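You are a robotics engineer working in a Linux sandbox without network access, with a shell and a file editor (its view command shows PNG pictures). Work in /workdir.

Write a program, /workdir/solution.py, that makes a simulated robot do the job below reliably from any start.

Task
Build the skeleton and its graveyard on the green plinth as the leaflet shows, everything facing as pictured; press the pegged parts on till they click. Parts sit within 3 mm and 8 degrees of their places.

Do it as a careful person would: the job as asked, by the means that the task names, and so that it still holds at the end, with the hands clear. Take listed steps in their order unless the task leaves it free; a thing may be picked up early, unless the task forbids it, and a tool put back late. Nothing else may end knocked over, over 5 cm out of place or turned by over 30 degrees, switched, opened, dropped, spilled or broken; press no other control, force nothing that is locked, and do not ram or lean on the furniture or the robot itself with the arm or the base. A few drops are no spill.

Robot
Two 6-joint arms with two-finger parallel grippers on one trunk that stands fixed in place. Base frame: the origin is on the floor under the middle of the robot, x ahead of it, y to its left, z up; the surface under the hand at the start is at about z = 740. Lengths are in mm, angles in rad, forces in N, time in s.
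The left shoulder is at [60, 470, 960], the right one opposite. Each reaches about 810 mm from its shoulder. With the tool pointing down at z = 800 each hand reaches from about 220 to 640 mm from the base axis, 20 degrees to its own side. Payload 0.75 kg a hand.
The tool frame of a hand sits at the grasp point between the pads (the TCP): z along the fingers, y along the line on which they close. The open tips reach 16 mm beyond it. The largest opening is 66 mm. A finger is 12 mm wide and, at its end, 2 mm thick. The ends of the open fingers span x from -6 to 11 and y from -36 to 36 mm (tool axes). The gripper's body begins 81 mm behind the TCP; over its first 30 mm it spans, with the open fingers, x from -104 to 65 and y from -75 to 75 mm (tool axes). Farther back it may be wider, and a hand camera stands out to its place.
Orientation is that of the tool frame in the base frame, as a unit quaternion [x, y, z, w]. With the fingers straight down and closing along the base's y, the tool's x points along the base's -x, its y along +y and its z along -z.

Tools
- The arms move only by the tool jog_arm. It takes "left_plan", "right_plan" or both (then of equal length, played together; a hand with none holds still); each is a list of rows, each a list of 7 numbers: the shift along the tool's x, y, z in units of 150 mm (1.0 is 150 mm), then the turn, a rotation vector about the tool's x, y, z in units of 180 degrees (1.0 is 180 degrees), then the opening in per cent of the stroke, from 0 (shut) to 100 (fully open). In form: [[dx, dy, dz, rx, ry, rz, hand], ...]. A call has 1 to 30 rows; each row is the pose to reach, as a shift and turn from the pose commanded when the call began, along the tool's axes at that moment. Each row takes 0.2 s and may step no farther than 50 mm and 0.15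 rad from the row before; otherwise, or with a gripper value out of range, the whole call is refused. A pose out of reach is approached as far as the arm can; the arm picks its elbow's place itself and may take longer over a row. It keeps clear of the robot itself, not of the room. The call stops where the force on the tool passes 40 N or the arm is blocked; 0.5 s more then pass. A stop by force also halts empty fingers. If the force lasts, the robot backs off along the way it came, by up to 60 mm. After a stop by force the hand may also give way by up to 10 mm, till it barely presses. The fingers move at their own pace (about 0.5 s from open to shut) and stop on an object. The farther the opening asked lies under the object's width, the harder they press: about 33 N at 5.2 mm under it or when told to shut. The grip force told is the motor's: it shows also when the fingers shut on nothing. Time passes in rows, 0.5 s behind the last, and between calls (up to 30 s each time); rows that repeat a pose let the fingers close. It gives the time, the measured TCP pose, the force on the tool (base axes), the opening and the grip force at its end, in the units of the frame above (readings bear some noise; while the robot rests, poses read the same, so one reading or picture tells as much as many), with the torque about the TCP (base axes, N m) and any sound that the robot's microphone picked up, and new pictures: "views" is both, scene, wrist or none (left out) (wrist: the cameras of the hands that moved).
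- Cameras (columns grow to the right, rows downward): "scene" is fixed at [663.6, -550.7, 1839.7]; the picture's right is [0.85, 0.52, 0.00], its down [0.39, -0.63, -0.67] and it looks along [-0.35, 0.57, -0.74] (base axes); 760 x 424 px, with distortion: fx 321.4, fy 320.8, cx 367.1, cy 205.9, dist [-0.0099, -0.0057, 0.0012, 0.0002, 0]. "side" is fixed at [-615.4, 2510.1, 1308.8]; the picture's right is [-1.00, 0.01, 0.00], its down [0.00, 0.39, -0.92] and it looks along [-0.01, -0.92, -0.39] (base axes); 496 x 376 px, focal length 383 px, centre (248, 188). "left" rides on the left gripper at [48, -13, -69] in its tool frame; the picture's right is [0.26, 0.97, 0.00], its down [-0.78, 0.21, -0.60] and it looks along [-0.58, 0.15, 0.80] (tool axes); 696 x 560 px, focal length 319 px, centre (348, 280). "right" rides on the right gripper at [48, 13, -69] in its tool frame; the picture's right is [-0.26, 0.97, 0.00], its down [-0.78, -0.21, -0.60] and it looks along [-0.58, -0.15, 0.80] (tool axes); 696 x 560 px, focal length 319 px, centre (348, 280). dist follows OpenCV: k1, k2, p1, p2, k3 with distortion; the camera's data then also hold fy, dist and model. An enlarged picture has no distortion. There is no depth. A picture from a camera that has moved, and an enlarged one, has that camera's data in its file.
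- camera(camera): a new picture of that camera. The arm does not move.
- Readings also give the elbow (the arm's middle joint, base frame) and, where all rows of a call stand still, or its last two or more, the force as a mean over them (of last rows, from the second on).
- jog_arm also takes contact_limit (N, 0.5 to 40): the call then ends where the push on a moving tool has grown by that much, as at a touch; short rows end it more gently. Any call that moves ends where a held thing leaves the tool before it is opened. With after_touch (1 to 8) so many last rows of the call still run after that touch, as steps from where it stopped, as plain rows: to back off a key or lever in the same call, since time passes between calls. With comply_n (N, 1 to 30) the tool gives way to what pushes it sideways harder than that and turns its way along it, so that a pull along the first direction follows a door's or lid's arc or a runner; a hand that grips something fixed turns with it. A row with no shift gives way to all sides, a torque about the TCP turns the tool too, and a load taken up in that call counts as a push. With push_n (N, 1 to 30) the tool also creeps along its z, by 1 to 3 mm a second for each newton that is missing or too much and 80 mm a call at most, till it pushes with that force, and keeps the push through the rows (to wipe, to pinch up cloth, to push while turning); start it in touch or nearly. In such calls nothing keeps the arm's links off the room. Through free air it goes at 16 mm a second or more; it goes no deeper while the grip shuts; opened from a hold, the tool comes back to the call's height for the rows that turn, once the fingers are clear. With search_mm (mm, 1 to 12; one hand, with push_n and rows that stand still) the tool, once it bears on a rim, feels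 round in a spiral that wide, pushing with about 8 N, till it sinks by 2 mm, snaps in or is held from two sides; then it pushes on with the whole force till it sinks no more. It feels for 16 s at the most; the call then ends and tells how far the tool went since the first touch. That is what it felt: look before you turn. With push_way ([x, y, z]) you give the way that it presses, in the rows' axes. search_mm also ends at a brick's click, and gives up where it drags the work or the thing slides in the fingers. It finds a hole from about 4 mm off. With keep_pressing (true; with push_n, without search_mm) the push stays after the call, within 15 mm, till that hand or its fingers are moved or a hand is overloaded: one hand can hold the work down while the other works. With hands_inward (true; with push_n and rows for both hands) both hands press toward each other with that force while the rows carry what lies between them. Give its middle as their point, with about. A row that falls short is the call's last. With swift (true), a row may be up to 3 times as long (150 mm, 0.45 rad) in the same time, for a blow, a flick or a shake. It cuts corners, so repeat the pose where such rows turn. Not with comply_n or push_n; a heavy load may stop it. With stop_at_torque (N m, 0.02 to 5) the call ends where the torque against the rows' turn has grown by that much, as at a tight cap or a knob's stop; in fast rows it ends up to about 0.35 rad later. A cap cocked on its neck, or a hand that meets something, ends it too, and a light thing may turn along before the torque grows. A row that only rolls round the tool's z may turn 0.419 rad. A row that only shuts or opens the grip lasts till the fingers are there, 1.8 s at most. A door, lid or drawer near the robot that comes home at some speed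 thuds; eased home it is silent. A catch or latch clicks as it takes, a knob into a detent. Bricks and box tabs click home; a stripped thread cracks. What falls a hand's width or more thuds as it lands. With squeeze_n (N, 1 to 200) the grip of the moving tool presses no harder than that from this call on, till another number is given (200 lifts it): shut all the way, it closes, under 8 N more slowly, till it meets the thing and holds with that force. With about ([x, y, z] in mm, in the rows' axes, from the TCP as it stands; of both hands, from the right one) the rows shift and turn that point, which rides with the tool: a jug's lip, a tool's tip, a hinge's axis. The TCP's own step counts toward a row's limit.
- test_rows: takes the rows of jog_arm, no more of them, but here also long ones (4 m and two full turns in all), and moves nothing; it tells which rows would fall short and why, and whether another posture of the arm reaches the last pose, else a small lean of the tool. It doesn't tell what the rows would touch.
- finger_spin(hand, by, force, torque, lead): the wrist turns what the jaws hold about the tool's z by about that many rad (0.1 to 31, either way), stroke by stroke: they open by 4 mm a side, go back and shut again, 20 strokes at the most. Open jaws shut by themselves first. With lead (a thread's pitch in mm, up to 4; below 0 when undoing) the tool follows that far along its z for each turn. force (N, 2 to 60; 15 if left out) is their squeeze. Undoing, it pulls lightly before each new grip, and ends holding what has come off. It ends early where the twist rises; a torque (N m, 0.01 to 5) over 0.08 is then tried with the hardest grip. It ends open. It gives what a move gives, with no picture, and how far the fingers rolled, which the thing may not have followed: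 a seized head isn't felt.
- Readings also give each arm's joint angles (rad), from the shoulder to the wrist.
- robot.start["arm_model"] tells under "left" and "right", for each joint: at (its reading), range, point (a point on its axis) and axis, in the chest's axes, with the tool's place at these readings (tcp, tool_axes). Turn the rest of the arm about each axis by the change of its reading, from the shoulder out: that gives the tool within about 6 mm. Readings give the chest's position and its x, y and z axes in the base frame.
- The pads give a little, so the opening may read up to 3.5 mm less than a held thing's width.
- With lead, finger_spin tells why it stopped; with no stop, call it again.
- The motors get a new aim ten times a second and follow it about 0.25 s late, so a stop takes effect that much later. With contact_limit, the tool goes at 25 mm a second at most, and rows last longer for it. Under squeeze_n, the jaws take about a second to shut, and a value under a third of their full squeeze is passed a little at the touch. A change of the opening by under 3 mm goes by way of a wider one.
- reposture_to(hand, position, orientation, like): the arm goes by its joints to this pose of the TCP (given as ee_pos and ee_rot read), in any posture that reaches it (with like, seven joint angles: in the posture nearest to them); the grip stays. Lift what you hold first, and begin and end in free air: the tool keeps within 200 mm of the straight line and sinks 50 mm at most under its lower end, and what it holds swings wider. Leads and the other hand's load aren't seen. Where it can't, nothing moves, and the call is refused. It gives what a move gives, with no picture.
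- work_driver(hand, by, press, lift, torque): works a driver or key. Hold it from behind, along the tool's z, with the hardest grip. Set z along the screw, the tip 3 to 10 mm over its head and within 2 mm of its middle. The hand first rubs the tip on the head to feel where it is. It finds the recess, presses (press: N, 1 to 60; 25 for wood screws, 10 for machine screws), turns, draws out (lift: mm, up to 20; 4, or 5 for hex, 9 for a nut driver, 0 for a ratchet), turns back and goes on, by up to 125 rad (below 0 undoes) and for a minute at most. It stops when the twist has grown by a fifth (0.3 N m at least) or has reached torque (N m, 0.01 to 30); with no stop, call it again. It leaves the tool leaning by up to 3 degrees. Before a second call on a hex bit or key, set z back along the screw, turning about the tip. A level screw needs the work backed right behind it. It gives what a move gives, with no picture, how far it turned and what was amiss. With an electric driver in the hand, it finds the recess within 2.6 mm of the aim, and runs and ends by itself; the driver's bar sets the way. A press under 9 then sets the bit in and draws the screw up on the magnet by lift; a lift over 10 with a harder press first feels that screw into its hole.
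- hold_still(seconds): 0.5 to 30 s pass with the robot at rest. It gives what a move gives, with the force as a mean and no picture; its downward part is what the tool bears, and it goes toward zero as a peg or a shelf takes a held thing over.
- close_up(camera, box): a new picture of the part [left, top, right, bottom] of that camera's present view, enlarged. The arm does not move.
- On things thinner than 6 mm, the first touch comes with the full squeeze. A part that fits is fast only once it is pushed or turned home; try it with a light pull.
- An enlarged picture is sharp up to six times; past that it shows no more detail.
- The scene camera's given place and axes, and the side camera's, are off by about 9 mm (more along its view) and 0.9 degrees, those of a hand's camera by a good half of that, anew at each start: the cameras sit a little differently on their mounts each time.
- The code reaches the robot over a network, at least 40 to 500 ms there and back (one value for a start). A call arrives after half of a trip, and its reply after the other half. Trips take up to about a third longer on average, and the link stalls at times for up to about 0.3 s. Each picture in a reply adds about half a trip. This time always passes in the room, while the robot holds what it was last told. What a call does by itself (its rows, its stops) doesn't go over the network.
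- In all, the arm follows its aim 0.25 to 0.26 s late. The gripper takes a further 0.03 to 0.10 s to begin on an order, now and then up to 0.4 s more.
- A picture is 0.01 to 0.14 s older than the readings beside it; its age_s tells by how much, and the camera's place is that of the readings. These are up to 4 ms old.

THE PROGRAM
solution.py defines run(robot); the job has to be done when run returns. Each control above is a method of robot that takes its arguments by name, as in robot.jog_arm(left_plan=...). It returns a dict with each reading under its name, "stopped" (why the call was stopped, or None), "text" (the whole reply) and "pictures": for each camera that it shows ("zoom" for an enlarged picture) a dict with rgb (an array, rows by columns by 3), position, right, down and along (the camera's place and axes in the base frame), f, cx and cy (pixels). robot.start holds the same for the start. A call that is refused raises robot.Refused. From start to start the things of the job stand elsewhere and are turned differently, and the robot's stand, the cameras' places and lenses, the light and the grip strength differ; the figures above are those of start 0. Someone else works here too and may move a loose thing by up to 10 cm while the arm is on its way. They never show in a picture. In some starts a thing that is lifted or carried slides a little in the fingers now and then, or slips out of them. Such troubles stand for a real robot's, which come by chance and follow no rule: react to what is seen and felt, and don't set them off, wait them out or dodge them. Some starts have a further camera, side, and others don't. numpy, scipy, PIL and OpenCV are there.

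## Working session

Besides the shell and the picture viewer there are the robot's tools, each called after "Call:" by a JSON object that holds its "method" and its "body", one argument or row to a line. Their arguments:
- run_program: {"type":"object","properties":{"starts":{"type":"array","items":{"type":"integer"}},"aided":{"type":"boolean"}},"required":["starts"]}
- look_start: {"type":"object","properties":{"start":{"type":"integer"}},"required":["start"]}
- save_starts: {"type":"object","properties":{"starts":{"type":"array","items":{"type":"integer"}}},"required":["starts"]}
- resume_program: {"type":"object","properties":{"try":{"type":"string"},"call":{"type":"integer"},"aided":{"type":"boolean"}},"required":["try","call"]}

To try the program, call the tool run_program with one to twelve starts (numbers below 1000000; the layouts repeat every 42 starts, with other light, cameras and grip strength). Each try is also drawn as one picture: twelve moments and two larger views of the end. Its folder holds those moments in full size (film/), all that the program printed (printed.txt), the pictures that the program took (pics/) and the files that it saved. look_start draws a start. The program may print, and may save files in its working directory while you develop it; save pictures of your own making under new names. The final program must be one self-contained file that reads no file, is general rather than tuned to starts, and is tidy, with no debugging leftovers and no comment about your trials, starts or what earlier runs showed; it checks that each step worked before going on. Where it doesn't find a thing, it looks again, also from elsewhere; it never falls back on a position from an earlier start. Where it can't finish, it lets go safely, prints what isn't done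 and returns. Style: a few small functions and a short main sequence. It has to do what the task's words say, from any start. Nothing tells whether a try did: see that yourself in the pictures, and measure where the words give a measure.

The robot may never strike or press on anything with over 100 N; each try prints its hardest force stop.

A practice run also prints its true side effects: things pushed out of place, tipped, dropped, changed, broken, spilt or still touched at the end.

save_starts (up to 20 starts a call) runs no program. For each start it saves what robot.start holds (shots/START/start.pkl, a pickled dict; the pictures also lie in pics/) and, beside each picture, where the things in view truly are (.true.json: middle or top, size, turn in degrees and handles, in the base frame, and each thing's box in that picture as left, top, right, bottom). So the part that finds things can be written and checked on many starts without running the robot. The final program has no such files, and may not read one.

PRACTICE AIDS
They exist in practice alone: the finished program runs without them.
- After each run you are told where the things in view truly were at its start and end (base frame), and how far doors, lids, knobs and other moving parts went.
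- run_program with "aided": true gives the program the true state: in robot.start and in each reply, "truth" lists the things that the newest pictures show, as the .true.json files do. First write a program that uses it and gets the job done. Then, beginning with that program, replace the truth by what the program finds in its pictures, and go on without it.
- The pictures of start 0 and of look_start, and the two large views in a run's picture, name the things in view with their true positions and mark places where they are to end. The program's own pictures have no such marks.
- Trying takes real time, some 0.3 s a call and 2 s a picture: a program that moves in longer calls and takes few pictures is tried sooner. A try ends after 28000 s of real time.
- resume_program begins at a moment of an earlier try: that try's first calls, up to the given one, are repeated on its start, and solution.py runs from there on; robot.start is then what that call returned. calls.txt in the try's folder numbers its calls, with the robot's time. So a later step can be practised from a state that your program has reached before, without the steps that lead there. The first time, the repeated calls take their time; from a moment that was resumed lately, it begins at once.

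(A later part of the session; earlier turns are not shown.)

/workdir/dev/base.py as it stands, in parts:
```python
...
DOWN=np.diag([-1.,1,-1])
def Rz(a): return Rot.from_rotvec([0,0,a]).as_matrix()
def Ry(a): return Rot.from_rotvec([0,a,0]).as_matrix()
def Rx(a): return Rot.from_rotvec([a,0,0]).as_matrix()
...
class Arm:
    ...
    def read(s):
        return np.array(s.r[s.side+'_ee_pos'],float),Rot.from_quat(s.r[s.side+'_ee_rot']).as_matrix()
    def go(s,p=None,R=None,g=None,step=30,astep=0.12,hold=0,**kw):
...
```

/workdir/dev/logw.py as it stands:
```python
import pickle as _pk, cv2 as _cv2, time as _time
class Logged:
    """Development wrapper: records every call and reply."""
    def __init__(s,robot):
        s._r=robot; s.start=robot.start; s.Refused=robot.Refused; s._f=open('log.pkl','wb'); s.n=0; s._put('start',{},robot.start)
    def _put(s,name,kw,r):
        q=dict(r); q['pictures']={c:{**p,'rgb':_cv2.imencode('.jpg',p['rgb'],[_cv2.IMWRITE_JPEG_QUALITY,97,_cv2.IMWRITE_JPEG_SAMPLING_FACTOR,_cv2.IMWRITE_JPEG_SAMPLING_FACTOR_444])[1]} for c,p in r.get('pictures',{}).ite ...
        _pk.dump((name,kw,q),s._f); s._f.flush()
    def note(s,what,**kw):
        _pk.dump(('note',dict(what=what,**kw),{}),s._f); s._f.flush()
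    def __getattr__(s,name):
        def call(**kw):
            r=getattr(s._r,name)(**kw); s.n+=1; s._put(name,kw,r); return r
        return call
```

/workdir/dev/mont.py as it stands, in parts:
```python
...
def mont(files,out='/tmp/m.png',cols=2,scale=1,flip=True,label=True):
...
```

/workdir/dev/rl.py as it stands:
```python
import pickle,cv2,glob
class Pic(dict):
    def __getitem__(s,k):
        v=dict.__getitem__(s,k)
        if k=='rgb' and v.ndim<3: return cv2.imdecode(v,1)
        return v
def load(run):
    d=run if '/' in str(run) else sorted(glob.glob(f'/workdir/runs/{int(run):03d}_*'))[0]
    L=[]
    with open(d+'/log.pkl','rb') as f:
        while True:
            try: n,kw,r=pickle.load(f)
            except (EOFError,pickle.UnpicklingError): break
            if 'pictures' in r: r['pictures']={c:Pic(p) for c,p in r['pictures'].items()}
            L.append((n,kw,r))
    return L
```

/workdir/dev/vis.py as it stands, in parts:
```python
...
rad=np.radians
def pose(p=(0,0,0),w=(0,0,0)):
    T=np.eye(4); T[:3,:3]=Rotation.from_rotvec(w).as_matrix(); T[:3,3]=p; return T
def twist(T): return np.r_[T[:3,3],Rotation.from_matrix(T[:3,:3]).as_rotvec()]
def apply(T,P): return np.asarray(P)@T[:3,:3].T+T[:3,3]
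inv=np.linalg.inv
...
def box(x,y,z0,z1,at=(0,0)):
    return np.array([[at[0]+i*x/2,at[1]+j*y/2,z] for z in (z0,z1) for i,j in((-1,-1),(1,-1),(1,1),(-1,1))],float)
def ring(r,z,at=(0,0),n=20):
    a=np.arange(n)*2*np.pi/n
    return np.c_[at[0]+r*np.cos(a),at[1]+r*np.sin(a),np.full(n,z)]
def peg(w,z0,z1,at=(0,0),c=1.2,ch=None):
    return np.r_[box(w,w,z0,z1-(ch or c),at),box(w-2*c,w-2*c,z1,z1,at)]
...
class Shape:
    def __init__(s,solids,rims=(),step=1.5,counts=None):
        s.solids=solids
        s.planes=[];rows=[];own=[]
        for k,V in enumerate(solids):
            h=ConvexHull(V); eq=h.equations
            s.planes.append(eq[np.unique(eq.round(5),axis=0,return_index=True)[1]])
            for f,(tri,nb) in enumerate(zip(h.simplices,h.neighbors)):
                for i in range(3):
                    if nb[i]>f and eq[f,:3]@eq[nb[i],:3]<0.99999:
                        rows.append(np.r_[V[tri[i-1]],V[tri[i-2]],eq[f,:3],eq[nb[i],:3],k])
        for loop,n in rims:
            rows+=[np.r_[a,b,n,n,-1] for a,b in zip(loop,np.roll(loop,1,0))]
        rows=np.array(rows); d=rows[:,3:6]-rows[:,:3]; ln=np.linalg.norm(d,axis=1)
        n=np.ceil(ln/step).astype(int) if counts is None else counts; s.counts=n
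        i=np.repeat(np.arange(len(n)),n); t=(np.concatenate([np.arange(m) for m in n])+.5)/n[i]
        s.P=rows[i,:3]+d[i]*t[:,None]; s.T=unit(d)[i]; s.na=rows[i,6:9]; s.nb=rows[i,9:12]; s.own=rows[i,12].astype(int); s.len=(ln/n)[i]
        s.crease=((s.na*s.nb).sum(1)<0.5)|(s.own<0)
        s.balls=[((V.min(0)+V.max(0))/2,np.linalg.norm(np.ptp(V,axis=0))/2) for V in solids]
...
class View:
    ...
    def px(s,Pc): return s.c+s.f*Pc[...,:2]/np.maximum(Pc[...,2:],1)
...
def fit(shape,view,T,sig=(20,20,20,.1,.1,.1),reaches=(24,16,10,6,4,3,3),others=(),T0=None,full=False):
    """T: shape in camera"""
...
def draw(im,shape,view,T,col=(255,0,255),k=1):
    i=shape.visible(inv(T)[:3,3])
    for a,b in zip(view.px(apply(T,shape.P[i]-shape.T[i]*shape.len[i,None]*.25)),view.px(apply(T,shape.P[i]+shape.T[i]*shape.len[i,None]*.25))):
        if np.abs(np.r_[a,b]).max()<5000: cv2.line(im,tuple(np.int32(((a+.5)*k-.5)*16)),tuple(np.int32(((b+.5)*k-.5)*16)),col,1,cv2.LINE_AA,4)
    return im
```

View /tmp/m.png

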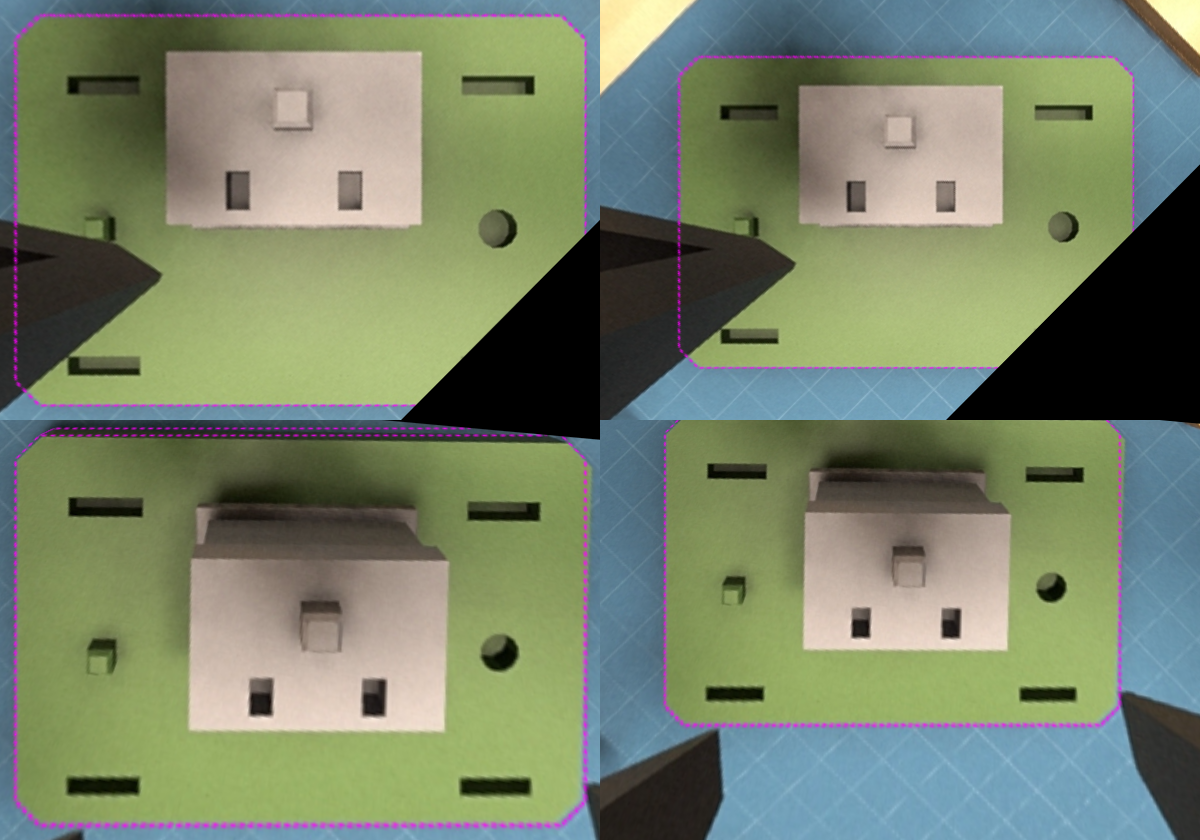

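```bash
cd /workdir; python3 - <<'E'
s=open('dev/vis.py').read()
s=s.replace("s.planes=[];rows=[];own=[]","s.planes=[];rows=[];idx=[];base=0;s.V=np.concatenate(list(solids)+[l for l,n in rims])")
s=s.replace("eq[nb[i],:3],k])\n","eq[nb[i],:3],k]); idx.append((base+tri[i-1],base+tri[i-2]))\n            base+=len(V)\n")
s=s.replace("for a,b in zip(loop,np.roll(loop,1,0))]\n","for a,b in zip(loop,np.roll(loop,1,0))]; idx+=[(base+a,base+(a-1)%len(loop)) for a in range(len(loop))]; base+=len(loop)\n")
s=s.replace("        s.crease=","        s.idx=np.array(idx)[i]; s.t=t[:,None]\n        s.crease=")
open('dev/vis.py','w').write(s)
E
cat > dev/bundle.py <<'E'
from vis import *
def verts(m): return np.concatenate(list(m[0])+[l for l,n in m[1]])
def bundle(model,par,free,views,Ts,reaches=(6,4,3,3,2,2),shared=None,others=None,psig=2.,sig=None,verbose=True,step=1.5):
    """model(par)->(solids,rims). Ts: shape in camera per view. Poses are free per view (sig) unless sig is tiny."""
    par=dict(par); p0=dict(par); Ts=list(Ts); T0=list(Ts); nf=len(free)
    sig=np.array([20,20,20,.1,.1,.1]) if sig is None else np.array(sig,float)
    for reach in reaches:
        m=model(par); sh=Shape(*m,step=step); V0=verts(m)
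        dV=[(verts(model({**par,k:par[k]+1e-4}))-V0)/1e-4 for k in free]
        dV=np.stack(dV,-1)
        A=np.eye(nf)/psig**2; b=np.array([p0[k]-par[k] for k in free])/psig**2; keep=[]; sc=[]
        for k,(v,T) in enumerate(zip(views,Ts)):
            T,s,o=fit(sh,v,T,sig=sig,reaches=(reach,),full=True,T0=T0[k],others=others[k] if others else ()); Ts[k]=T; sc.append(s)
            if o is None: continue
            i=o['i']; n=o['n']; Pc=apply(T,sh.P[i]); e=((o['tgt']-v.px(Pc))*n).sum(1)
            g=v.f/Pc[:,2:]*np.c_[n,-(n*Pc[:,:2]).sum(1)/Pc[:,2]]@T[:3,:3]
            Jp=np.c_[g,np.cross(sh.P[i],g)]
            dP=dV[sh.idx[i,0]]*(1-sh.t[i,:,None])+dV[sh.idx[i,1]]*sh.t[i,:,None]
            Jq=np.einsum('ni,nik->nk',g,dP)
            s_=max(.8,reach*.5); W=o['w']/(1+(e/s_)**2)**2/s_**2*.2
            Wp=np.diag(1/sig**2)
            Hpp=Jp.T@(Jp*W[:,None])+Wp; Hpq=Jp.T@(Jq*W[:,None]); K=np.linalg.solve(Hpp,Hpq)
            A+=Jq.T@(Jq*W[:,None])-Hpq.T@K; b+=Jq.T@(W*e)-K.T@(Jp.T@(W*e)-Wp@twist(inv(T0[k])@T))
        d=np.linalg.solve(A,b)
        for k,x in zip(free,d): par[k]+=x
    if verbose:
        print('score %.2f'%np.mean(sc),' '.join(f'{k}={par[k]:.2f}({s:.2f})' for k,s in zip(free,np.sqrt(np.diag(inv(A))))))
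    return par,Ts,sc
def finger_mask(views):
    m=np.max([cv2.GaussianBlur(v.rgb,(0,0),1).max(2) for v in views],0)<135
    return 1-cv2.dilate(cv2.morphologyEx(m.astype('u1'),cv2.MORPH_OPEN,np.ones((3,3))),np.ones((11,11)))
E
cat > dev/t2.py <<'E'
import sys,pickle; sys.path.insert(0,'dev')
from rl import *; from mont import mont; from bundle import *
UP=np.array([0,0,1.])
def rim(x,y,z,at): return box(x,y,z,z,at)[:4],UP
def model(p):
    from types import SimpleNamespace as N; p=N(**p)
    so=[np.r_[box(190,p.W-2*p.c,0,p.h),box(190-2*p.c,p.W,0,p.h)],box(p.fx,p.fy,p.h,p.fz,(0,p.ty)),box(p.bx,p.by,p.h,p.lz0,(0,p.ty)),box(p.lx,p.ly,p.lz0,p.lz,(0,p.ty)),
        peg(p.pw,p.lz,p.pz,(0,p.py),p.pc,p.pch),peg(p.qw,p.h,p.qz,(p.qx,p.qy),p.qc,p.qch)]
    ri=[rim(p.sl,p.sw,p.h,(s*p.sx,p.sy)) for s in(-1,1)]+[rim(p.gl,p.gw,p.h,(s*p.gx,p.gy)) for s in(-1,1)]+[rim(p.hw,p.hl,p.lz,(s*p.hx,p.hy)) for s in(-1,1)]+[(ring(p.cr,p.h,(p.cx,p.cy)),UP)]
    return so,ri
par=dict(W=130,c=8,h=14,fx=72,fy=50,fz=17,ty=18,bx=64,by=42,lz0=48,lx=68,ly=46,lz=54,pw=10,pz=62,py=26,pc=1.2,pch=1.2,qw=8,qz=21,qx=-66,qy=-6,qc=1.2,qch=1.2,sl=24,sw=6.5,sx=66,sy=42,gl=24,gw=6,gx=66,gy=-52,hw=6.3,hl=10,hx=15,hy=4.5,cr=6.3,cx=66,cy=-6)
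sh=Shape(*model(par)); slab=Shape(model(par)[0][:1],step=3)
W=pose([421,-101,740],[0,0,rad(-135)])
views=[];Ts=[];reads=[]
for run in('runs/008_start0','runs/008_start42'):
    L=load(run); R=[r for n,k,r in L if n=='jog_arm' and r['pictures']]
    vs=[View(r['pictures']['right']) for r in R]; m=finger_mask(vs)
    for v in vs:
        v.mask=m; img=v.img; r,g,b=img.transpose(2,0,1); v.img=np.dstack([np.clip((g-np.maximum(r,b))*8,0,1)]*3)
        T,s=fit(slab,v,inv(v.T)@W,reaches=(40,30,20,10,5),sig=(8,8,8,.04,.04,.04)); v.img=img
        T,s=fit(sh,v,T,reaches=(10,8,6,4)); Ts.append(T)
    views+=vs; reads+=R
par,Ts,sc=bundle(model,par,list(par),views,Ts,reaches=(6,5,4,3,3,2,2))
print(np.round(sc,2))
sh=Shape(*model(par))
Ts=[fit(sh,v,T,reaches=(8,4,3,2))[0] for v,T in zip(views,Ts)]
pickle.dump([(r['right_joint angles'],r['right_ee_pos'],r['right_ee_rot'],r['right_contact_force'],v.T,T) for r,v,T in zip(reads,views,Ts)],open('dev/cal0.pkl','wb'))
mont([draw(cv2.resize(views[k].rgb[...,::-1],None,fx=2,fy=2,interpolation=cv2.INTER_CUBIC),sh,views[k],Ts[k],k=2)[:560,200:1100] for k in(1,29)],cols=1,flip=False)
E
time python3 dev/t2.py
```

```text
score 0.60 W=130.09(0.08) c=8.15(0.13) h=12.98(0.38) fx=70.86(0.18) fy=48.87(0.13) fz=13.75(0.47) ty=18.95(0.06) bx=63.67(0.46) by=41.49(0.53) lz0=49.46(0.49) lx=68.11(0.12) ly=46.20(0.09) lz=53.15(0.44) pw=10.23(0.21) pz=61.39(1.26) py=26.14(0.15) pc=1.17(0.98) pch=1.95(1.27) qw=8.03(0.27) qz=20.15(1.29) qx=-66.09(0.20) qy=-5.96(0.16) qc=1.67(1.35) qch=1.61(1.33) sl=24.20(0.22) sw=6.33(0.11) sx=65.93(0.11) sy=41.92(0.06) gl=24.09(0.23) gw=6.15(0.11) gx=65.92(0.12) gy=-51.99(0.07) hw=6.24(0.15) hl=10.22(0.19) hx=14.98(0.08) hy=4.93(0.12) cr=6.42(0.08) cx=65.90(0.12) cy=-5.99(0.13)
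[0.94 0.29 0.88 0.34 0.91 0.93 0.94 0.29 0.94 0.27 0.54 0.33 0.91 0.87
 0.9  0.89 0.48 0.43 0.85 0.46 0.81 0.9  0.87 0.89 0.43 0.43 0.44 0.32
 0.88 0.83 0.92 0.9  0.32 0.44 0.46 0.46 0.95 0.32 0.4  0.3  0.92 0.93
 0.94 0.27 0.94 0.27 0.28 0.3  0.45 0.89 0.43 0.9  0.5  0.43 0.44 0.4
 0.37 0.29 0.88 0.42 0.41 0.38 0.49 0.8  0.89 0.42 0.43 0.4  0.46 0.33
 0.51 0.94]
real	0m6.708s
user	0m8.766s
sys	0m0.413s
```

View /tmp/m.png

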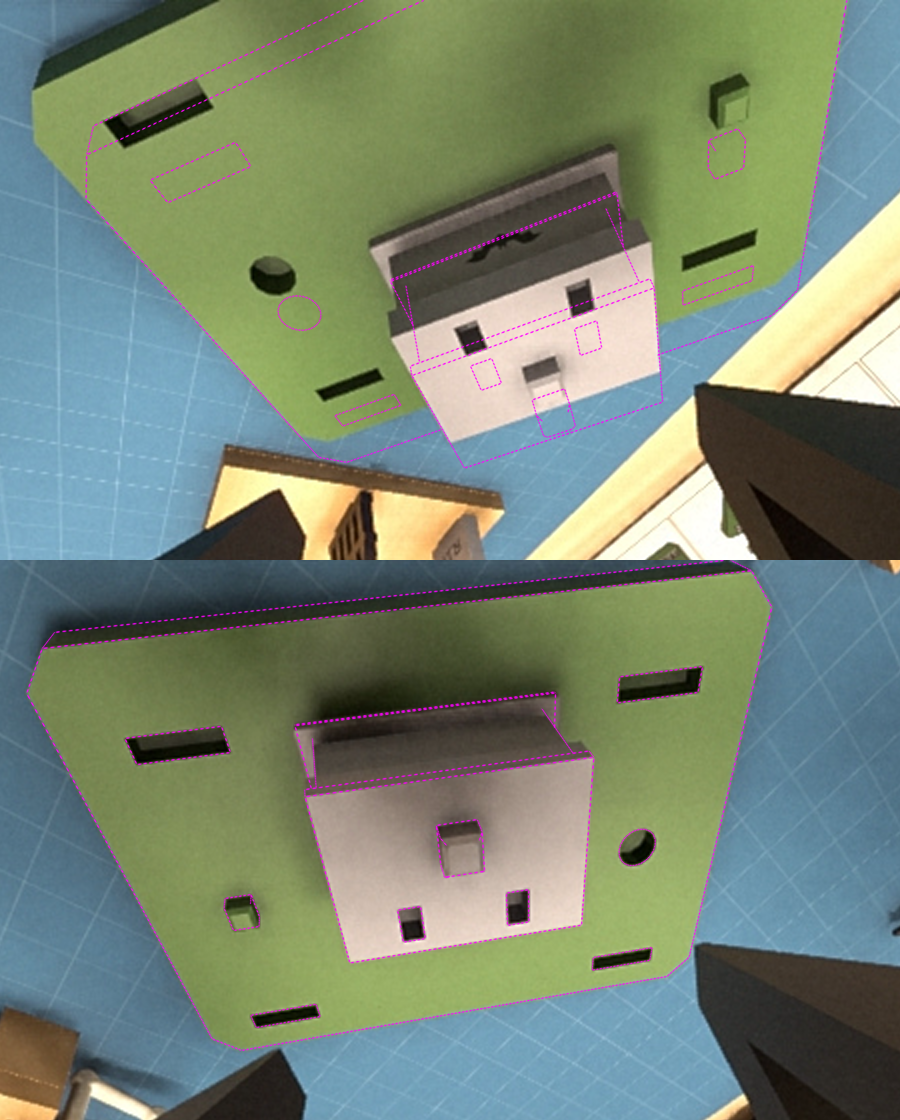

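```bash
cd /workdir; cat > dev/t3.py <<'E'
import sys,pickle; sys.path.insert(0,'dev')
from rl import *; from mont import mont; from bundle import *
from scipy.optimize import least_squares
np.set_printoptions(precision=2,suppress=True,linewidth=200)
exec(open('dev/t2.py').read().split('sh=Shape')[0].split('import *\n')[-1])
par.update(c=8,h=13,fx=71,fy=49,fz=15,ty=19,lz=53,pz=61,qz=20,sw=6.3,hy=5,lz0=48)
sh=Shape(*model(par))
W=pose([421,-101,740],[0,0,rad(-135)])
out={}
allv=[];allT=[]
for run in('runs/008_start0','runs/008_start42'):
    L=load(run); R=[r for n,k,r in L if n=='jog_arm' and r['pictures']]
    vs=[View(r['pictures']['right']) for r in R]; m=finger_mask(vs); Ts=[]; S=[]
    rng=np.random.default_rng(0)
    for v in vs:
        v.mask=m; best=(None,0)
        for k in range(60):
            T=inv(v.T)@pose(np.r_[rng.normal(0,10,2),0])@W
            c=fit(sh,v,T,reaches=(20,12,8,5,3))
            if c[1]>best[1]: best=c
            if best[1]>.8: break
        Ts.append(best[0]); S.append(best[1])
    print(np.array(S))
    allv+=vs; allT+=Ts; out[run]=(L[0][2]['arm_model'],R,vs)
par,allT,sc=bundle(model,par,[k for k in par if k!='h'],allv,allT,reaches=(6,5,4,3,3,2,2))
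par,allT,sc=bundle(model,par,list(par),allv,allT,reaches=(6,4,3,3,2,2))
res={}
for j,(run,(am,R,vs)) in enumerate(out.items()):
    res[run]=(am,[(np.array(r['right_joint angles']),r['right_ee_pos'],r['right_ee_rot'],r['right_contact_force'],v.T,T) for r,v,T in zip(R,vs,allT[36*j:])])
pickle.dump(res,open('dev/cal0.pkl','wb'))
E
time python3 dev/t3.py
cat > dev/t4.py <<'E'
import sys,pickle; sys.path.insert(0,'dev')
from vis import *
from scipy.optimize import least_squares
np.set_printoptions(precision=2,suppress=True,linewidth=200)
res=pickle.load(open('dev/cal0.pkl','rb'))
J=[0,1,3,4,5,6]
def axes(am,q):
    T=np.eye(4); out=[]
    for j in J:
        a=np.array(am['axis'][j]); p=np.array(am['point'][j])+[0,0,960]
        out.append((apply(T,p),T[:3,:3]@a))
        Rj=pose(w=a*(q[j]-am['at'][j])); Rj[:3,3]=p-Rj[:3,:3]@p; T=T@Rj
    return out
def bend(ax,dq):
    T=np.eye(4)
    for (p,a),d in zip(ax,dq):
        Rj=pose(w=a*d); Rj[:3,3]=p-Rj[:3,:3]@p; T=T@Rj
    return T
for run,(am,D) in res.items():
    am=am['right']; AX=[axes(am,d[0]) for d in D]; Q=np.array([d[0][J] for d in D]); sg=np.sign(np.diff(Q,axis=0,prepend=np.array(am['at'])[J][None]))
    def grav(ax,tcp):
        pts=[(ax[1][0]+ax[2][0])/2,(ax[2][0]+ax[4][0])/2,(ax[4][0]+tcp)/2]; ms=[1,.8,1.]
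        first=[0,0,1,2,2,2]
        return np.array([sum(np.cross(pts[k]-p,[0,0,-9.8*ms[k]])@a for k in range(first[j],3))/1000 for j,(p,a) in enumerate(ax)])
    G=np.array([grav(ax,np.array(d[1])) for ax,d in zip(AX,D)])
    for name,use in [('offs',[]),('offs+grav',[0]),('offs+backlash',[1]),('all',[0,1]),('all+scale',[0,1,2])]:
        def f(x):
            Wp=pose([421+x[12],-101+x[13],740],[0,0,rad(-135+x[14])]); r=[]
            for k,d in enumerate(D):
                dq=rad(x[:6]+(0 in use)*x[15:21]*G[k]+(1 in use)*x[21:27]*sg[k]+(2 in use)*x[27:33]*(Q[k]-Q.mean(0)))
                C=bend(AX[k],dq)@d[4]@pose(x[6:9],rad(x[9:12]))
                e=twist(inv(Wp@inv(d[5]))@C); r.append(np.r_[e[:3],np.degrees(e[3:])*3])
            return np.r_[np.concatenate(r),x[12:15]*3,x*.02]
        s=least_squares(f,np.zeros(33)); r=s.fun[:len(D)*6].reshape(-1,6); x=s.x
        print(run[-7:],name,'rms',r.std(0)/[1,1,1,3,3,3],'dq',x[:6],'mount',x[6:12],'\n     g',x[15:21],'b',x[21:27],'s',x[27:],x[12:15])
    E=np.array([twist(pose([421,-101,740],[0,0,rad(-135)])@inv(d[5])@inv(d[4])) for d in D]); print('raw rot',np.degrees(E[:,3:]).mean(0),np.degrees(E[:,3:]).std(0), 'G',G.mean(0),G.std(0))
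E
python3 dev/t4.py
```

```text
[0.94 0.8  0.87 0.84 0.9  0.92 0.93 0.81 0.93 0.77 0.83 0.78 0.91 0.87 0.9  0.87 0.81 0.74 0.84 0.81 0.8  0.9  0.85 0.89 0.83 0.81 0.86 0.79 0.88 0.84 0.92 0.9  0.76 0.91 0.89 0.94]
[0.94 0.77 0.89 0.85 0.91 0.92 0.93 0.61 0.93 0.76 0.84 0.8  0.9  0.88 0.9  0.88 0.84 0.77 0.84 0.83 0.84 0.9  0.87 0.91 0.82 0.79 0.87 0.79 0.88 0.84 0.91 0.89 0.8  0.93 0.89 0.94]
score 0.78 W=130.08(0.06) c=8.14(0.09) fx=71.20(0.11) fy=49.41(0.09) fz=16.88(0.17) ty=19.05(0.05) bx=64.03(0.22) by=41.22(0.23) lz0=53.11(0.11) lx=68.21(0.07) ly=46.24(0.06) lz=53.08(0.12) pw=10.15(0.13) pz=60.78(0.24) py=26.01(0.08) pc=1.33(0.10) pch=3.27(0.60) qw=7.99(0.16) qz=20.24(1.43) qx=-66.07(0.12) qy=-5.97(0.11) qc=1.20(2.00) qch=0.96(1.43) sl=24.18(0.16) sw=6.29(0.08) sx=65.93(0.08) sy=41.99(0.05) gl=24.08(0.16) gw=6.16(0.08) gx=65.95(0.08) gy=-51.97(0.05) hw=6.17(0.10) hl=10.15(0.13) hx=14.99(0.05) hy=5.04(0.08) cr=6.42(0.05) cx=65.91(0.08) cy=-5.95(0.08)
score 0.91 W=130.08(0.06) c=8.14(0.09) h=12.83(0.28) fx=71.10(0.12) fy=49.29(0.10) fz=16.59(0.33) ty=19.02(0.05) bx=68.17(0.08) by=46.22(0.06) lz0=52.99(0.30) lx=68.19(0.07) ly=46.24(0.06) lz=52.96(0.31) pw=10.13(0.14) pz=60.70(0.37) py=25.98(0.08) pc=1.31(0.10) pch=4.41(0.70) qw=7.98(0.16) qz=20.21(1.44) qx=-66.07(0.12) qy=-5.97(0.11) qc=1.20(2.00) qch=0.99(1.44) sl=24.19(0.16) sw=6.29(0.08) sx=65.93(0.08) sy=41.98(0.05) gl=24.08(0.16) gw=6.16(0.08) gx=65.95(0.08) gy=-51.97(0.05) hw=6.17(0.10) hl=10.15(0.13) hx=14.99(0.05) hy=5.03(0.08) cr=6.42(0.05) cx=65.91(0.08) cy=-5.96(0.08)
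_start0 offs rms [0.79 0.68 0.79 0.09 0.09 0.1 ] dq [-0.63  0.82 -0.94 -0.62  3.    8.29] mount [-6.97  0.13 -4.31 -0.44  5.14 -6.1 ] 
     g [0. 0. 0. 0. 0. 0.] b [0. 0. 0. 0. 0. 0.] s [0. 0. 0. 0. 0. 0.] [-1.04 -0.95 -0.7 ]
_start0 offs+grav rms [0.68 0.6  0.55 0.15 0.12 0.12] dq [-0.63  1.58 -1.31 -0.64  2.95 -0.8 ] mount [ 1.33  0.15 -5.1  -0.47 -0.36  1.17] 
     g [-0.   -0.07  0.07 -0.59  0.6  -5.14] b [0. 0. 0. 0. 0. 0.] s [0. 0. 0. 0. 0. 0.] [-0.75 -0.65 -0.71]
_start0 offs+backlash rms [0.72 0.61 0.7  0.1  0.11 0.1 ] dq [-0.63  0.92 -1.05 -0.63  3.02  5.38] mount [-4.3   0.06 -4.67 -0.44  3.38 -3.77] 
     g [-0. -0. -0. -0. -0.  0.] b [-0.04 -0.01  0.08  0.01  0.   -0.1 ] s [0. 0. 0. 0. 0. 0.] [-0.82 -0.73 -0.69]
_start0 all rms [0.66 0.57 0.49 0.15 0.12 0.11] dq [-0.63  1.56 -1.84 -0.63  2.94 -1.23] mount [ 1.71  0.34 -5.35 -0.46 -0.6   1.5 ] 
     g [-0.   -0.07  0.19 -0.58  0.38 -2.09] b [-0.05  0.02  0.06 -0.05  0.03 -0.08] s [0. 0. 0. 0. 0. 0.] [-0.63 -0.54 -0.69]
_start0 all+scale rms [0.46 0.47 0.35 0.1  0.1  0.12] dq [-0.62  1.33 -3.41 -0.61  2.53 -2.8 ] mount [ 3.06  2.23 -8.22 -0.49 -1.52  2.77] 
     g [ 0.    0.    0.61  0.46 -0.61 -5.25] b [ 0.   -0.01  0.03  0.01  0.02 -0.1 ] s [-1.21 -0.23  0.26  0.63  0.08 -0.02] [-0.25 -0.15 -0.68]
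raw rot [-2.18  1.55 -0.05] [0.59 0.82 0.6 ] G [ 0.    8.35  4.02 -0.03  0.03 -0.  ] [0.   0.9  0.13 0.22 0.12 0.  ]
start42 offs rms [0.77 0.76 0.87 0.08 0.1  0.11] dq [ -0.54   0.87  -0.95  -0.65   3.01 -44.86] mount [ 35.34   7.63  18.99   0.54 -26.78  35.82] 
     g [0. 0. 0. 0. 0. 0.] b [0. 0. 0. 0. 0. 0.] s [0. 0. 0. 0. 0. 0.] [-1.1  -1.03 -0.58]
start42 offs+grav rms [0.66 0.6  0.58 0.16 0.13 0.12] dq [ -0.53   1.86  -1.53  -0.68   2.96 -39.76] mount [ 32.38   5.7   16.53   0.55 -23.81  31.73] 
     g [ 0.   -0.1   0.11 -0.61  0.51  6.3 ] b [0. 0. 0. 0. 0. 0.] s [0. 0. 0. 0. 0. 0.] [-0.75 -0.67 -0.6 ]
start42 offs+backlash rms [0.74 0.62 0.79 0.09 0.12 0.11] dq [ -0.53   0.99  -1.09  -0.66   3.05 -32.56] mount [ 27.73   2.33  14.75   0.54 -19.49  25.93] 
     g [ 0.  0.  0. -0.  0. -0.] b [-0.05 -0.02  0.08 -0.02 -0.01 -0.11] s [0. 0. 0. 0. 0. 0.] [-0.88 -0.8  -0.57]
start42 all rms [0.67 0.53 0.5  0.15 0.12 0.13] dq [ -0.52   1.89  -2.07  -0.67   2.94 -34.22] mount [ 28.86   3.56  14.41   0.56 -20.49  27.25] 
     g [ 0.   -0.09  0.24 -0.68  0.22  8.18] b [-0.06  0.02  0.06 -0.08  0.01 -0.08] s [0. 0. 0. 0. 0. 0.] [-0.63 -0.56 -0.56]
start42 all+scale rms [0.44 0.41 0.36 0.09 0.11 0.13] dq [ -0.51   1.92  -3.87  -0.65   2.49 -18.68] mount [ 17.62   0.55   7.31   0.5  -11.25  14.77] 
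     g [ 0.   -0.05  0.71  0.83 -0.82  9.75] b [-0.01 -0.    0.02 -0.02  0.   -0.11] s [-1.34 -0.09  0.28  1.01  0.14 -0.03] [-0.25 -0.16 -0.56]
raw rot [-2.64  1.61  0.37] [0.49 0.59 0.67] G [ 0.    8.35  4.02 -0.03  0.03  0.  ] [0.   0.9  0.13 0.22 0.12 0.  ]
real	0m38.695s
user	0m43.102s
sys	0m0.372s
```

```bash
cd /workdir; cat > dev/t5.py <<'E'
import sys,pickle; sys.path.insert(0,'dev')
from rl import *; from vis import *
from base import Rz,Ry,Rx
np.set_printoptions(precision=2,suppress=True,linewidth=200)
def ik(side,p,R):
    s=1 if side=='left' else -1
    d=np.asarray(p)-200*R[:,2]-[60,470*s,960]; D=np.linalg.norm(d)
    az=np.arctan2(d[1],d[0]); el=np.arctan2(d[2],np.hypot(*d[:2]))
    fore=el-np.arccos((D*D+300**2-306**2)/(2*D*300)); up=el+np.arccos((D*D-300**2+306**2)/(2*D*306))
    M=(Rz(az)@Ry(-fore)).T@R
    z=M[:,2]; q6=np.arccos(z[0]); q5=np.arctan2(z[1],-z[2])
    N=(Rx(q5)@Ry(q6)).T@M
    return np.array([az,-up,up-fore,q5,q6,np.arctan2(N[1,0],-N[2,0])])
for run in('runs/008_start0',):
    L=load(run); am=L[0][2]['arm_model']['right']; P=np.array(am['point']); print(np.linalg.norm(P[3]-P[1]),np.linalg.norm(P[5]-P[3]),np.linalg.norm(am['tcp']-P[5]))
    prev=None
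    for k,(n,kw,r) in enumerate(L):
        if n=='note':
            r=L[k-1][2]; q=ik('right',r['right_ee_pos'],Rotation.from_quat(r['right_ee_rot']).as_matrix()); c=ik('right',kw['p'],kw['R'])
            if prev is not None: print(np.degrees(c-prev),np.degrees(c-q),r['right_contact_force'])
            prev=q
E
python3 dev/t5.py
```

```text
305.8571725495415 299.9841495812737 199.74368575752274
[ 28.5    6.     8.62 -46.58 -11.92  36.34] [ 0.08  0.13 -0.03  0.12 -0.13  0.01] [-4.3, -7.1, 0.8]
[-15.34   9.86 -30.37  28.11  23.3  -22.5 ] [-0.25  0.3  -0.06  0.26  0.03 -0.47] [-10.6, -9.0, -1.8]
[ 13.06 -29.07  36.01 -14.19 -23.44  21.98] [ 0.09 -0.99  0.5   0.04 -0.21  0.27] [4.2, 7.5, 0.7]
[-17.85  13.94  -8.62  21.46   3.13 -53.3 ] [-0.11  0.35 -0.22 -0.12 -0.17 -0.59] [-7.1, -6.3, -0.4]
[-1.47  5.41 -6.29  1.61  3.99 14.37] [-0.21 -0.08  0.21 -0.12 -0.35  0.34] [-7.6, -6.0, -0.8]
[ -8.16  -7.17  15.02  13.37 -10.33 -22.22] [-0.19 -1.23  0.59 -0.19 -0.23 -0.46] [8.2, 4.9, -1.1]
[ 20.7   -1.29  -2.55 -33.68  -0.3   26.44] [-0.04  0.61 -0.77  0.01  0.39  0.03] [-5.1, -5.6, -0.6]
[-17.49  11.56 -15.    26.96  13.2  -37.15] [ 0.06  0.1  -0.06 -0.17 -0.14 -0.17] [-8.5, -5.9, -0.5]
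[ 22.82 -15.49  31.86 -43.11 -31.22  15.53] [ 0.15 -1.07  0.41 -0.11 -0.04  0.19] [4.5, 7.7, -2.8]
[  4.2   11.02 -33.21   5.91  35.92   6.76] [ 0.21  0.44 -0.67  0.25  0.2   0.31] [-4.0, -8.9, -0.8]
[  1.92 -25.75  32.44   0.77 -22.24   5.46] [ 0.46 -0.92  0.3   0.4  -0.01  0.23] [3.5, 7.7, 0.1]
[-16.46  15.58 -27.63  19.48  21.62 -64.  ] [-0.12  0.38 -0.38 -0.17  0.02 -0.39] [-6.9, -7.0, -1.6]
[ -3.86 -22.23  33.16   5.63 -25.54   0.75] [-0.29 -0.56  0.33 -0.01 -0.19  0.04] [5.3, 4.6, 1.1]
[  5.92  27.26 -46.22  -7.37  35.93  16.06] [ 0.23  0.58 -0.79 -0.27  0.23  0.39] [-6.5, -8.3, -3.6]
[-7.68 18.3  -4.75  8.36 -6.87 -0.88] [-0.09  0.06  0.28  0.08 -0.62 -0.3 ] [-8.6, -6.9, -0.1]
[-10.3  -37.17  56.08  18.96 -40.55 -77.36] [-0.45 -0.73  0.2  -0.09  0.24 -0.29] [6.7, 5.0, -1.4]
[  2.21  14.56 -13.07   0.4    3.37  -4.24] [ 0.08  0.41 -0.62 -0.17  0.14 -0.29] [-7.0, -4.0, 0.0]
[  1.86   2.95 -23.17 -13.03  29.13  33.5 ] [ 0.08  0.14 -0.03 -0.04 -0.23 -0.21] [-8.0, -4.9, -2.1]
[  1.37  -5.39  20.29   3.08 -24.81  -3.46] [ 0.14 -1.12  0.86  0.38 -0.57 -0.73] [7.5, 5.2, -2.1]
[  2.26  -4.97  -4.32  -7.71  10.15 -18.14] [ 0.42 -0.91 -0.41 -0.35 -0.2  -0.33] [1.6, 1.4, -2.8]
[ 11.37   6.23  -9.13 -16.46   4.71  -5.18] [ 0.2   0.56 -0.78 -0.21  0.32 -0.38] [-5.9, -7.1, -0.5]
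[ 10.14  12.48 -16.04 -14.26  14.17  20.03] [ 0.19  0.67 -0.91 -0.05  0.32 -0.01] [-5.0, -9.9, -0.6]
[-6.59 -5.67 -3.4  11.29  5.5   2.58] [-0.25 -1.37  0.06  0.12 -0.36  0.53] [0.5, 1.4, -2.8]
[-13.42  -8.86   4.35  12.84  -2.31 -51.06] [-0.02 -0.9  -0.61 -0.13  0.31 -0.29] [-0.1, 1.0, -3.4]
[ -5.24  -8.02  16.21   6.79 -14.35 -18.82] [-0.12 -0.8   0.1   0.04  0.19 -0.46] [7.2, 6.2, 0.3]
[  8.11   1.92 -10.43 -10.85   9.42   5.98] [ 0.22  0.48 -0.5  -0.57  0.13  0.32] [-6.0, -6.0, -2.8]
[ -9.54  -3.61  19.36  15.26 -19.34 -12.88] [-0.21 -0.97  0.54 -0.08 -0.18 -0.37] [7.6, 4.6, 1.0]
[ 11.71   1.76  -2.64 -16.38  -1.3   -5.35] [ 0.21  0.41 -0.36 -0.19 -0.06 -0.34] [-3.6, -4.7, -0.4]
[ -7.22  28.65 -38.05  14.13  29.05  -1.55] [-0.11  0.3  -0.19 -0.14  0.07  0.39] [-10.2, -7.2, -1.2]
[ 14.43 -28.07  43.14 -25.74 -35.58  14.99] [ 0.19 -0.94  0.37 -0.24  0.13  0.6 ] [5.5, 7.2, -1.0]
[ 1.5  -1.35  1.26 -2.41  0.04 15.87] [ 0.36 -0.88  0.34 -0.1   0.17  0.43] [5.6, 6.6, -1.1]
[-17.82  29.95 -42.48  33.3   35.   -77.66] [-0.28 -0.    0.31  0.09 -0.29 -0.56] [-10.0, -8.2, -0.3]
[ 12.89 -20.65  31.23 -23.13 -28.23  14.64] [ 0.24 -1.43  1.01 -0.41 -0.35  0.58] [7.3, 6.1, -0.3]
[ -2.96 -19.97  20.43   2.42 -14.68   5.79] [-0.15 -0.49 -0.13 -0.27  0.3   0.52] [4.8, 4.2, 0.0]
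[  8.57   8.08 -27.14 -12.42  30.28  20.68] [ 0.1   0.77 -1.21 -0.23  0.44  0.15] [-4.9, -6.9, -2.1]
```

```bash
cd /workdir; cat dev/base.py dev/logw.py > solution.py; cat >> solution.py <<'E'
def run(robot):
    robot=Logged(robot); out=open('out.txt','w')
    def P(*a): print(*a,file=out,flush=True)
    np.set_printoptions(precision=1,suppress=True,linewidth=200)
    a=Arm(robot,'right'); l=Arm(robot,'left')
    l.go([470,60,1000],Ry(rad(-25))@DOWN@Rz(rad(15)))
    a.go([470,-220,1000],Ry(rad(-25))@DOWN@Rz(rad(-15)))
    for g in(100,75,50,25,0):
        a.go(g=g,hold=4,views='wrist'); l.go(g=g,hold=4,views='wrist')
    a.go([330,-100,1000],Rx(rad(0))@DOWN,g=50)
    l.go([330,190,1030],Rx(rad(-55))@Rz(rad(-90))@DOWN,g=100)
    for y in(0,45,90,135,180):
        a.go(R=Rz(rad(y))@DOWN,hold=1); robot.camera(camera='left')
    l.go([300,350,1050],DOWN)
    a.go([400,-150,900],DOWN)
    for ax in range(3):
        p0=a.p.copy(); r0=a.read()[0]; rec=[]
        for d in list(range(1,13))+list(range(11,-13,-1))+list(range(-11,1)):
            p=p0.copy(); p[ax]+=d; a.go(p); rec.append((d,*(a.read()[0]-p0),*a.r['right_contact_force']))
        P('axis',ax); P(np.array(rec)[1::2].T)
    a.go([330,-150,900],DOWN)
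    for yaw in(0,90,180):
      for z in(760,800,850,900):
        for x in range(270,90,-10):
            d=a.R.T@(np.array([x,-150,z])-a.p); w=Rot.from_matrix(a.R.T@Rz(rad(yaw-.1))@DOWN).as_rotvec()
            r=robot.test_rows(right_plan=[[0,0,0,*map(float,w/np.pi),100],[*map(float,d/150),*map(float,w/np.pi),100]])
            if 'short' in r['text'] and 'body' in r['text']: P(yaw,z,x,r['text'][:150]); break
    P(r)
E
```

```text
(no output)
```

Call:
{"method": "run_program", "body": {
  "starts": [0]
}}

```text
start 0: the program ran to its end; ended at 328 s after 387 calls; force stops 0; side effects: none; picture: runs/009_start0/film.png
truly, at the start (base frame, mm): graveyard plinth middle [421.0, -101.0, 771.0], turned -135.0 degrees; gravestone middle [486.0, -260.0, 776.0], turned -90.0 degrees; grave cross middle [486.0, -336.0, 779.0], turned -90.0 degrees; picket fence middle [431.0, -260.0, 766.0], turned -90.0 degrees; picket fence middle [431.0, -336.0, 766.0], turned -90.0 degrees; toy candle middle [388.0, -298.0, 770.0], turned -90.0 degrees; leg bone middle [464.0, 169.0, 767.0], turned 180.0 degrees; arm bone middle [465.0, 93.0, 768.0], turned 180.0 degrees; leg bone middle [464.0, 131.0, 767.0], turned 180.0 degrees; arm bone middle [465.0, 55.0, 768.0], turned 180.0 degrees; grinning pumpkin middle [220.0, -148.0, 755.0], turned 99.0 degrees; raven middle [233.0, -206.0, 757.0], turned 78.0 degrees; pelvis middle [472.0, 232.0, 753.0], turned 179.0 degrees; backbone middle [335.0, 226.0, 758.0], turned -136.0 degrees; ribcage middle [212.0, 63.0, 765.0], turned -77.0 degrees; grinning skull middle [354.0, 86.0, 773.0], turned -74.0 degrees
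truly, at the end (base frame, mm): graveyard plinth middle [421.0, -101.0, 771.0], turned -135.0 degrees; gravestone middle [486.0, -260.0, 776.0], turned -90.0 degrees; grave cross middle [486.0, -336.0, 779.0], turned -90.0 degrees; picket fence middle [431.0, -260.0, 766.0], turned -90.0 degrees; picket fence middle [431.0, -336.0, 766.0], turned -90.0 degrees; toy candle middle [388.0, -298.0, 770.0], turned -90.0 degrees; leg bone middle [464.0, 169.0, 767.0], turned 180.0 degrees; arm bone middle [465.0, 93.0, 768.0], turned 180.0 degrees; leg bone middle [464.0, 131.0, 767.0], turned 180.0 degrees; arm bone middle [465.0, 55.0, 768.0], turned 180.0 degrees; grinning pumpkin middle [220.0, -148.0, 755.0], turned 99.0 degrees; raven middle [233.0, -206.0, 757.0], turned 78.0 degrees; pelvis middle [472.0, 232.0, 753.0], turned 179.0 degrees; backbone middle [335.0, 226.0, 758.0], turned -136.0 degrees; ribcage middle [212.0, 63.0, 765.0], turned -77.0 degrees; grinning skull middle [354.0, 86.0, 773.0], turned -74.0 degrees
```

```bash
cd /workdir; cat runs/009*/out.txt; python3 - <<'E'
import sys; sys.path.insert(0,'dev')
from rl import *; from mont import mont
L=load(9); P=[(c,p) for n,k,r in L[1:] for c,p in r.get('pictures',{}).items()]
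print([c for c,p in P])
mont([P[i][1]['rgb'][...,::-1].copy() for i in (0,4,8,10,12,14)],cols=3,flip=False,scale=.67)
E
```

```text
axis 0
[[  2.    4.    6.    8.   10.   12.   10.    8.    6.    4.    2.    0.   -2.   -4.   -6.   -8.  -10.  -12.  -10.   -8.   -6.   -4.   -2.    0. ]
 [-53.8 -55.4 -56.4 -57.8 -58.7 -60.  -60.1 -59.9 -58.7 -57.6 -56.3 -54.8 -53.6 -52.4 -50.9 -50.1 -48.1 -47.2 -46.5 -47.2 -48.5 -49.4 -50.4 -52. ]
 [ 39.2  37.3  35.8  34.1  32.9  31.3  31.1  31.2  32.9  33.9  35.6  37.2  38.6  40.4  41.6  42.7  44.9  45.8  46.6  45.9  44.4  43.   41.7  39.7]
 [ 73.1  70.1  69.4  68.9  69.5  69.7  69.8  71.1  74.3  75.7  75.5  75.3  75.   75.1  75.3  75.   75.8  75.1  75.5  73.3  70.1  68.7  68.4  69.3]
 [  3.1   5.5   6.3   6.3   6.1   5.4   3.5  -2.2  -5.   -4.9  -5.   -4.7  -4.5  -5.7  -4.6  -5.7  -6.2  -5.3   1.4   3.    4.1   6.    6.    5.9]
 [  4.4   7.6   7.7   6.4   7.3   6.6   2.5  -3.6  -5.6  -6.1  -5.9  -6.2  -6.8  -6.9  -5.7  -5.6  -5.9  -6.    1.6   4.2   6.3   7.8   8.1   7. ]
 [  1.5   1.3   0.3   0.9   0.7   0.1  -1.5  -2.6  -2.2  -0.8  -2.5  -2.6  -1.7  -1.6  -1.   -2.2  -1.9  -1.3   1.3   2.5   0.6   0.3   0.4   0.8]]
axis 1
[[  2.    4.    6.    8.   10.   12.   10.    8.    6.    4.    2.    0.   -2.   -4.   -6.   -8.  -10.  -12.  -10.   -8.   -6.   -4.   -2.    0. ]
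 [-52.5 -52.1 -51.1 -50.1 -48.8 -48.3 -48.3 -48.4 -48.5 -50.7 -52.  -53.5 -54.7 -56.6 -58.5 -60.  -61.3 -62.6 -62.7 -62.5 -61.3 -60.3 -58.5 -57.2]
 [ 39.5  38.4  37.3  36.3  36.5  36.1  35.6  35.4  35.3  36.9  38.1  38.9  40.2  41.5  43.2  43.7  45.2  46.5  46.7  47.   46.1  45.7  44.1  43.2]
 [ 69.8  69.7  69.8  70.3  70.4  70.3  69.8  69.8  69.9  69.9  69.9  70.1  70.4  70.6  70.9  71.2  71.5  71.8  72.   72.1  72.3  72.4  71.9  72.1]
 [  6.1   2.1   0.7   1.1   4.9   3.9   4.6   4.2   3.6   5.    3.5   3.2   1.6   0.3   0.4  -0.7  -0.4  -1.1  -1.8  -0.1  -0.9   0.6   1.3  -0.1]
 [  8.2   2.5   1.9   2.2   6.6   6.2   6.2   5.5   2.7   4.2   5.4   1.5   1.3   0.    0.7  -2.4  -1.5  -0.9  -2.3  -0.8  -1.2   1.4   2.    0.8]
 [  0.   -1.9  -1.8  -2.3   2.2   0.8   0.9  -0.4   0.    0.6   0.4  -1.2  -0.4  -2.    0.1  -2.3  -1.4  -0.4  -0.8  -0.1   0.4  -0.3   1.    0.1]]
axis 2
[[  2.    4.    6.    8.   10.   12.   10.    8.    6.    4.    2.    0.   -2.   -4.   -6.   -8.  -10.  -12.  -10.   -8.   -6.   -4.   -2.    0. ]
 [-57.6 -57.7 -57.9 -57.9 -57.8 -57.3 -57.3 -56.3 -55.8 -55.4 -55.  -55.  -55.  -54.9 -54.8 -54.7 -54.8 -54.5 -55.  -56.2 -56.5 -56.4 -56.3 -56.6]
 [ 41.9  41.3  40.8  40.5  40.3  40.2  40.5  41.6  42.4  42.4  42.8  42.8  42.5  42.5  42.6  42.4  42.4  42.6  41.8  40.3  39.9  39.7  39.7  39.2]
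 [ 72.4  72.8  73.3  75.7  76.6  78.8  79.7  79.7  79.8  78.3  76.4  75.5  73.7  72.5  71.4  68.4  67.   66.3  65.3  65.4  66.6  67.6  68.6  69. ]
 [  0.1   0.1  -1.1  -2.4  -1.9  -2.   -2.2   1.2   1.8   2.5   2.2   2.3   1.3   1.7   1.7   1.9   0.4   0.5  -0.5  -3.8  -3.2  -2.7  -3.3  -1.9]
 [ -0.3   0.8  -0.3  -1.8  -1.5  -1.6  -1.5   2.    2.6   4.5   3.7   2.8   1.    1.8   2.2   1.7   2.1   2.   -0.1  -4.1  -5.   -3.9  -4.4  -3. ]
 [ -1.5  -2.   -2.   -2.6  -2.3  -2.7  -2.1  -0.3   1.5   0.8   2.    2.2   2.4   1.8   2.6   2.1   1.4   2.3   0.8  -1.6  -2.4  -2.6  -2.3  -3.4]]
{'stopped': None, 'text': 'right hand would fall short: row 1, 2 (row 1: joint 6 at its end (1 is at the shoulder); short by 1.0 mm and 3.124 rad; no clear posture reaches the last pose from here)', 'right hand would fall short': 'row 1, 2 (row 1: joint 6 at its end (1 is at the shoulder); short by 1.0 mm and 3.124 rad; no clear posture reaches the last pose from here)', 'pictures': {}}
['right', 'left', 'right', 'left', 'right', 'left', 'right', 'left', 'right', 'left', 'left', 'left', 'left', 'left', 'left']
```

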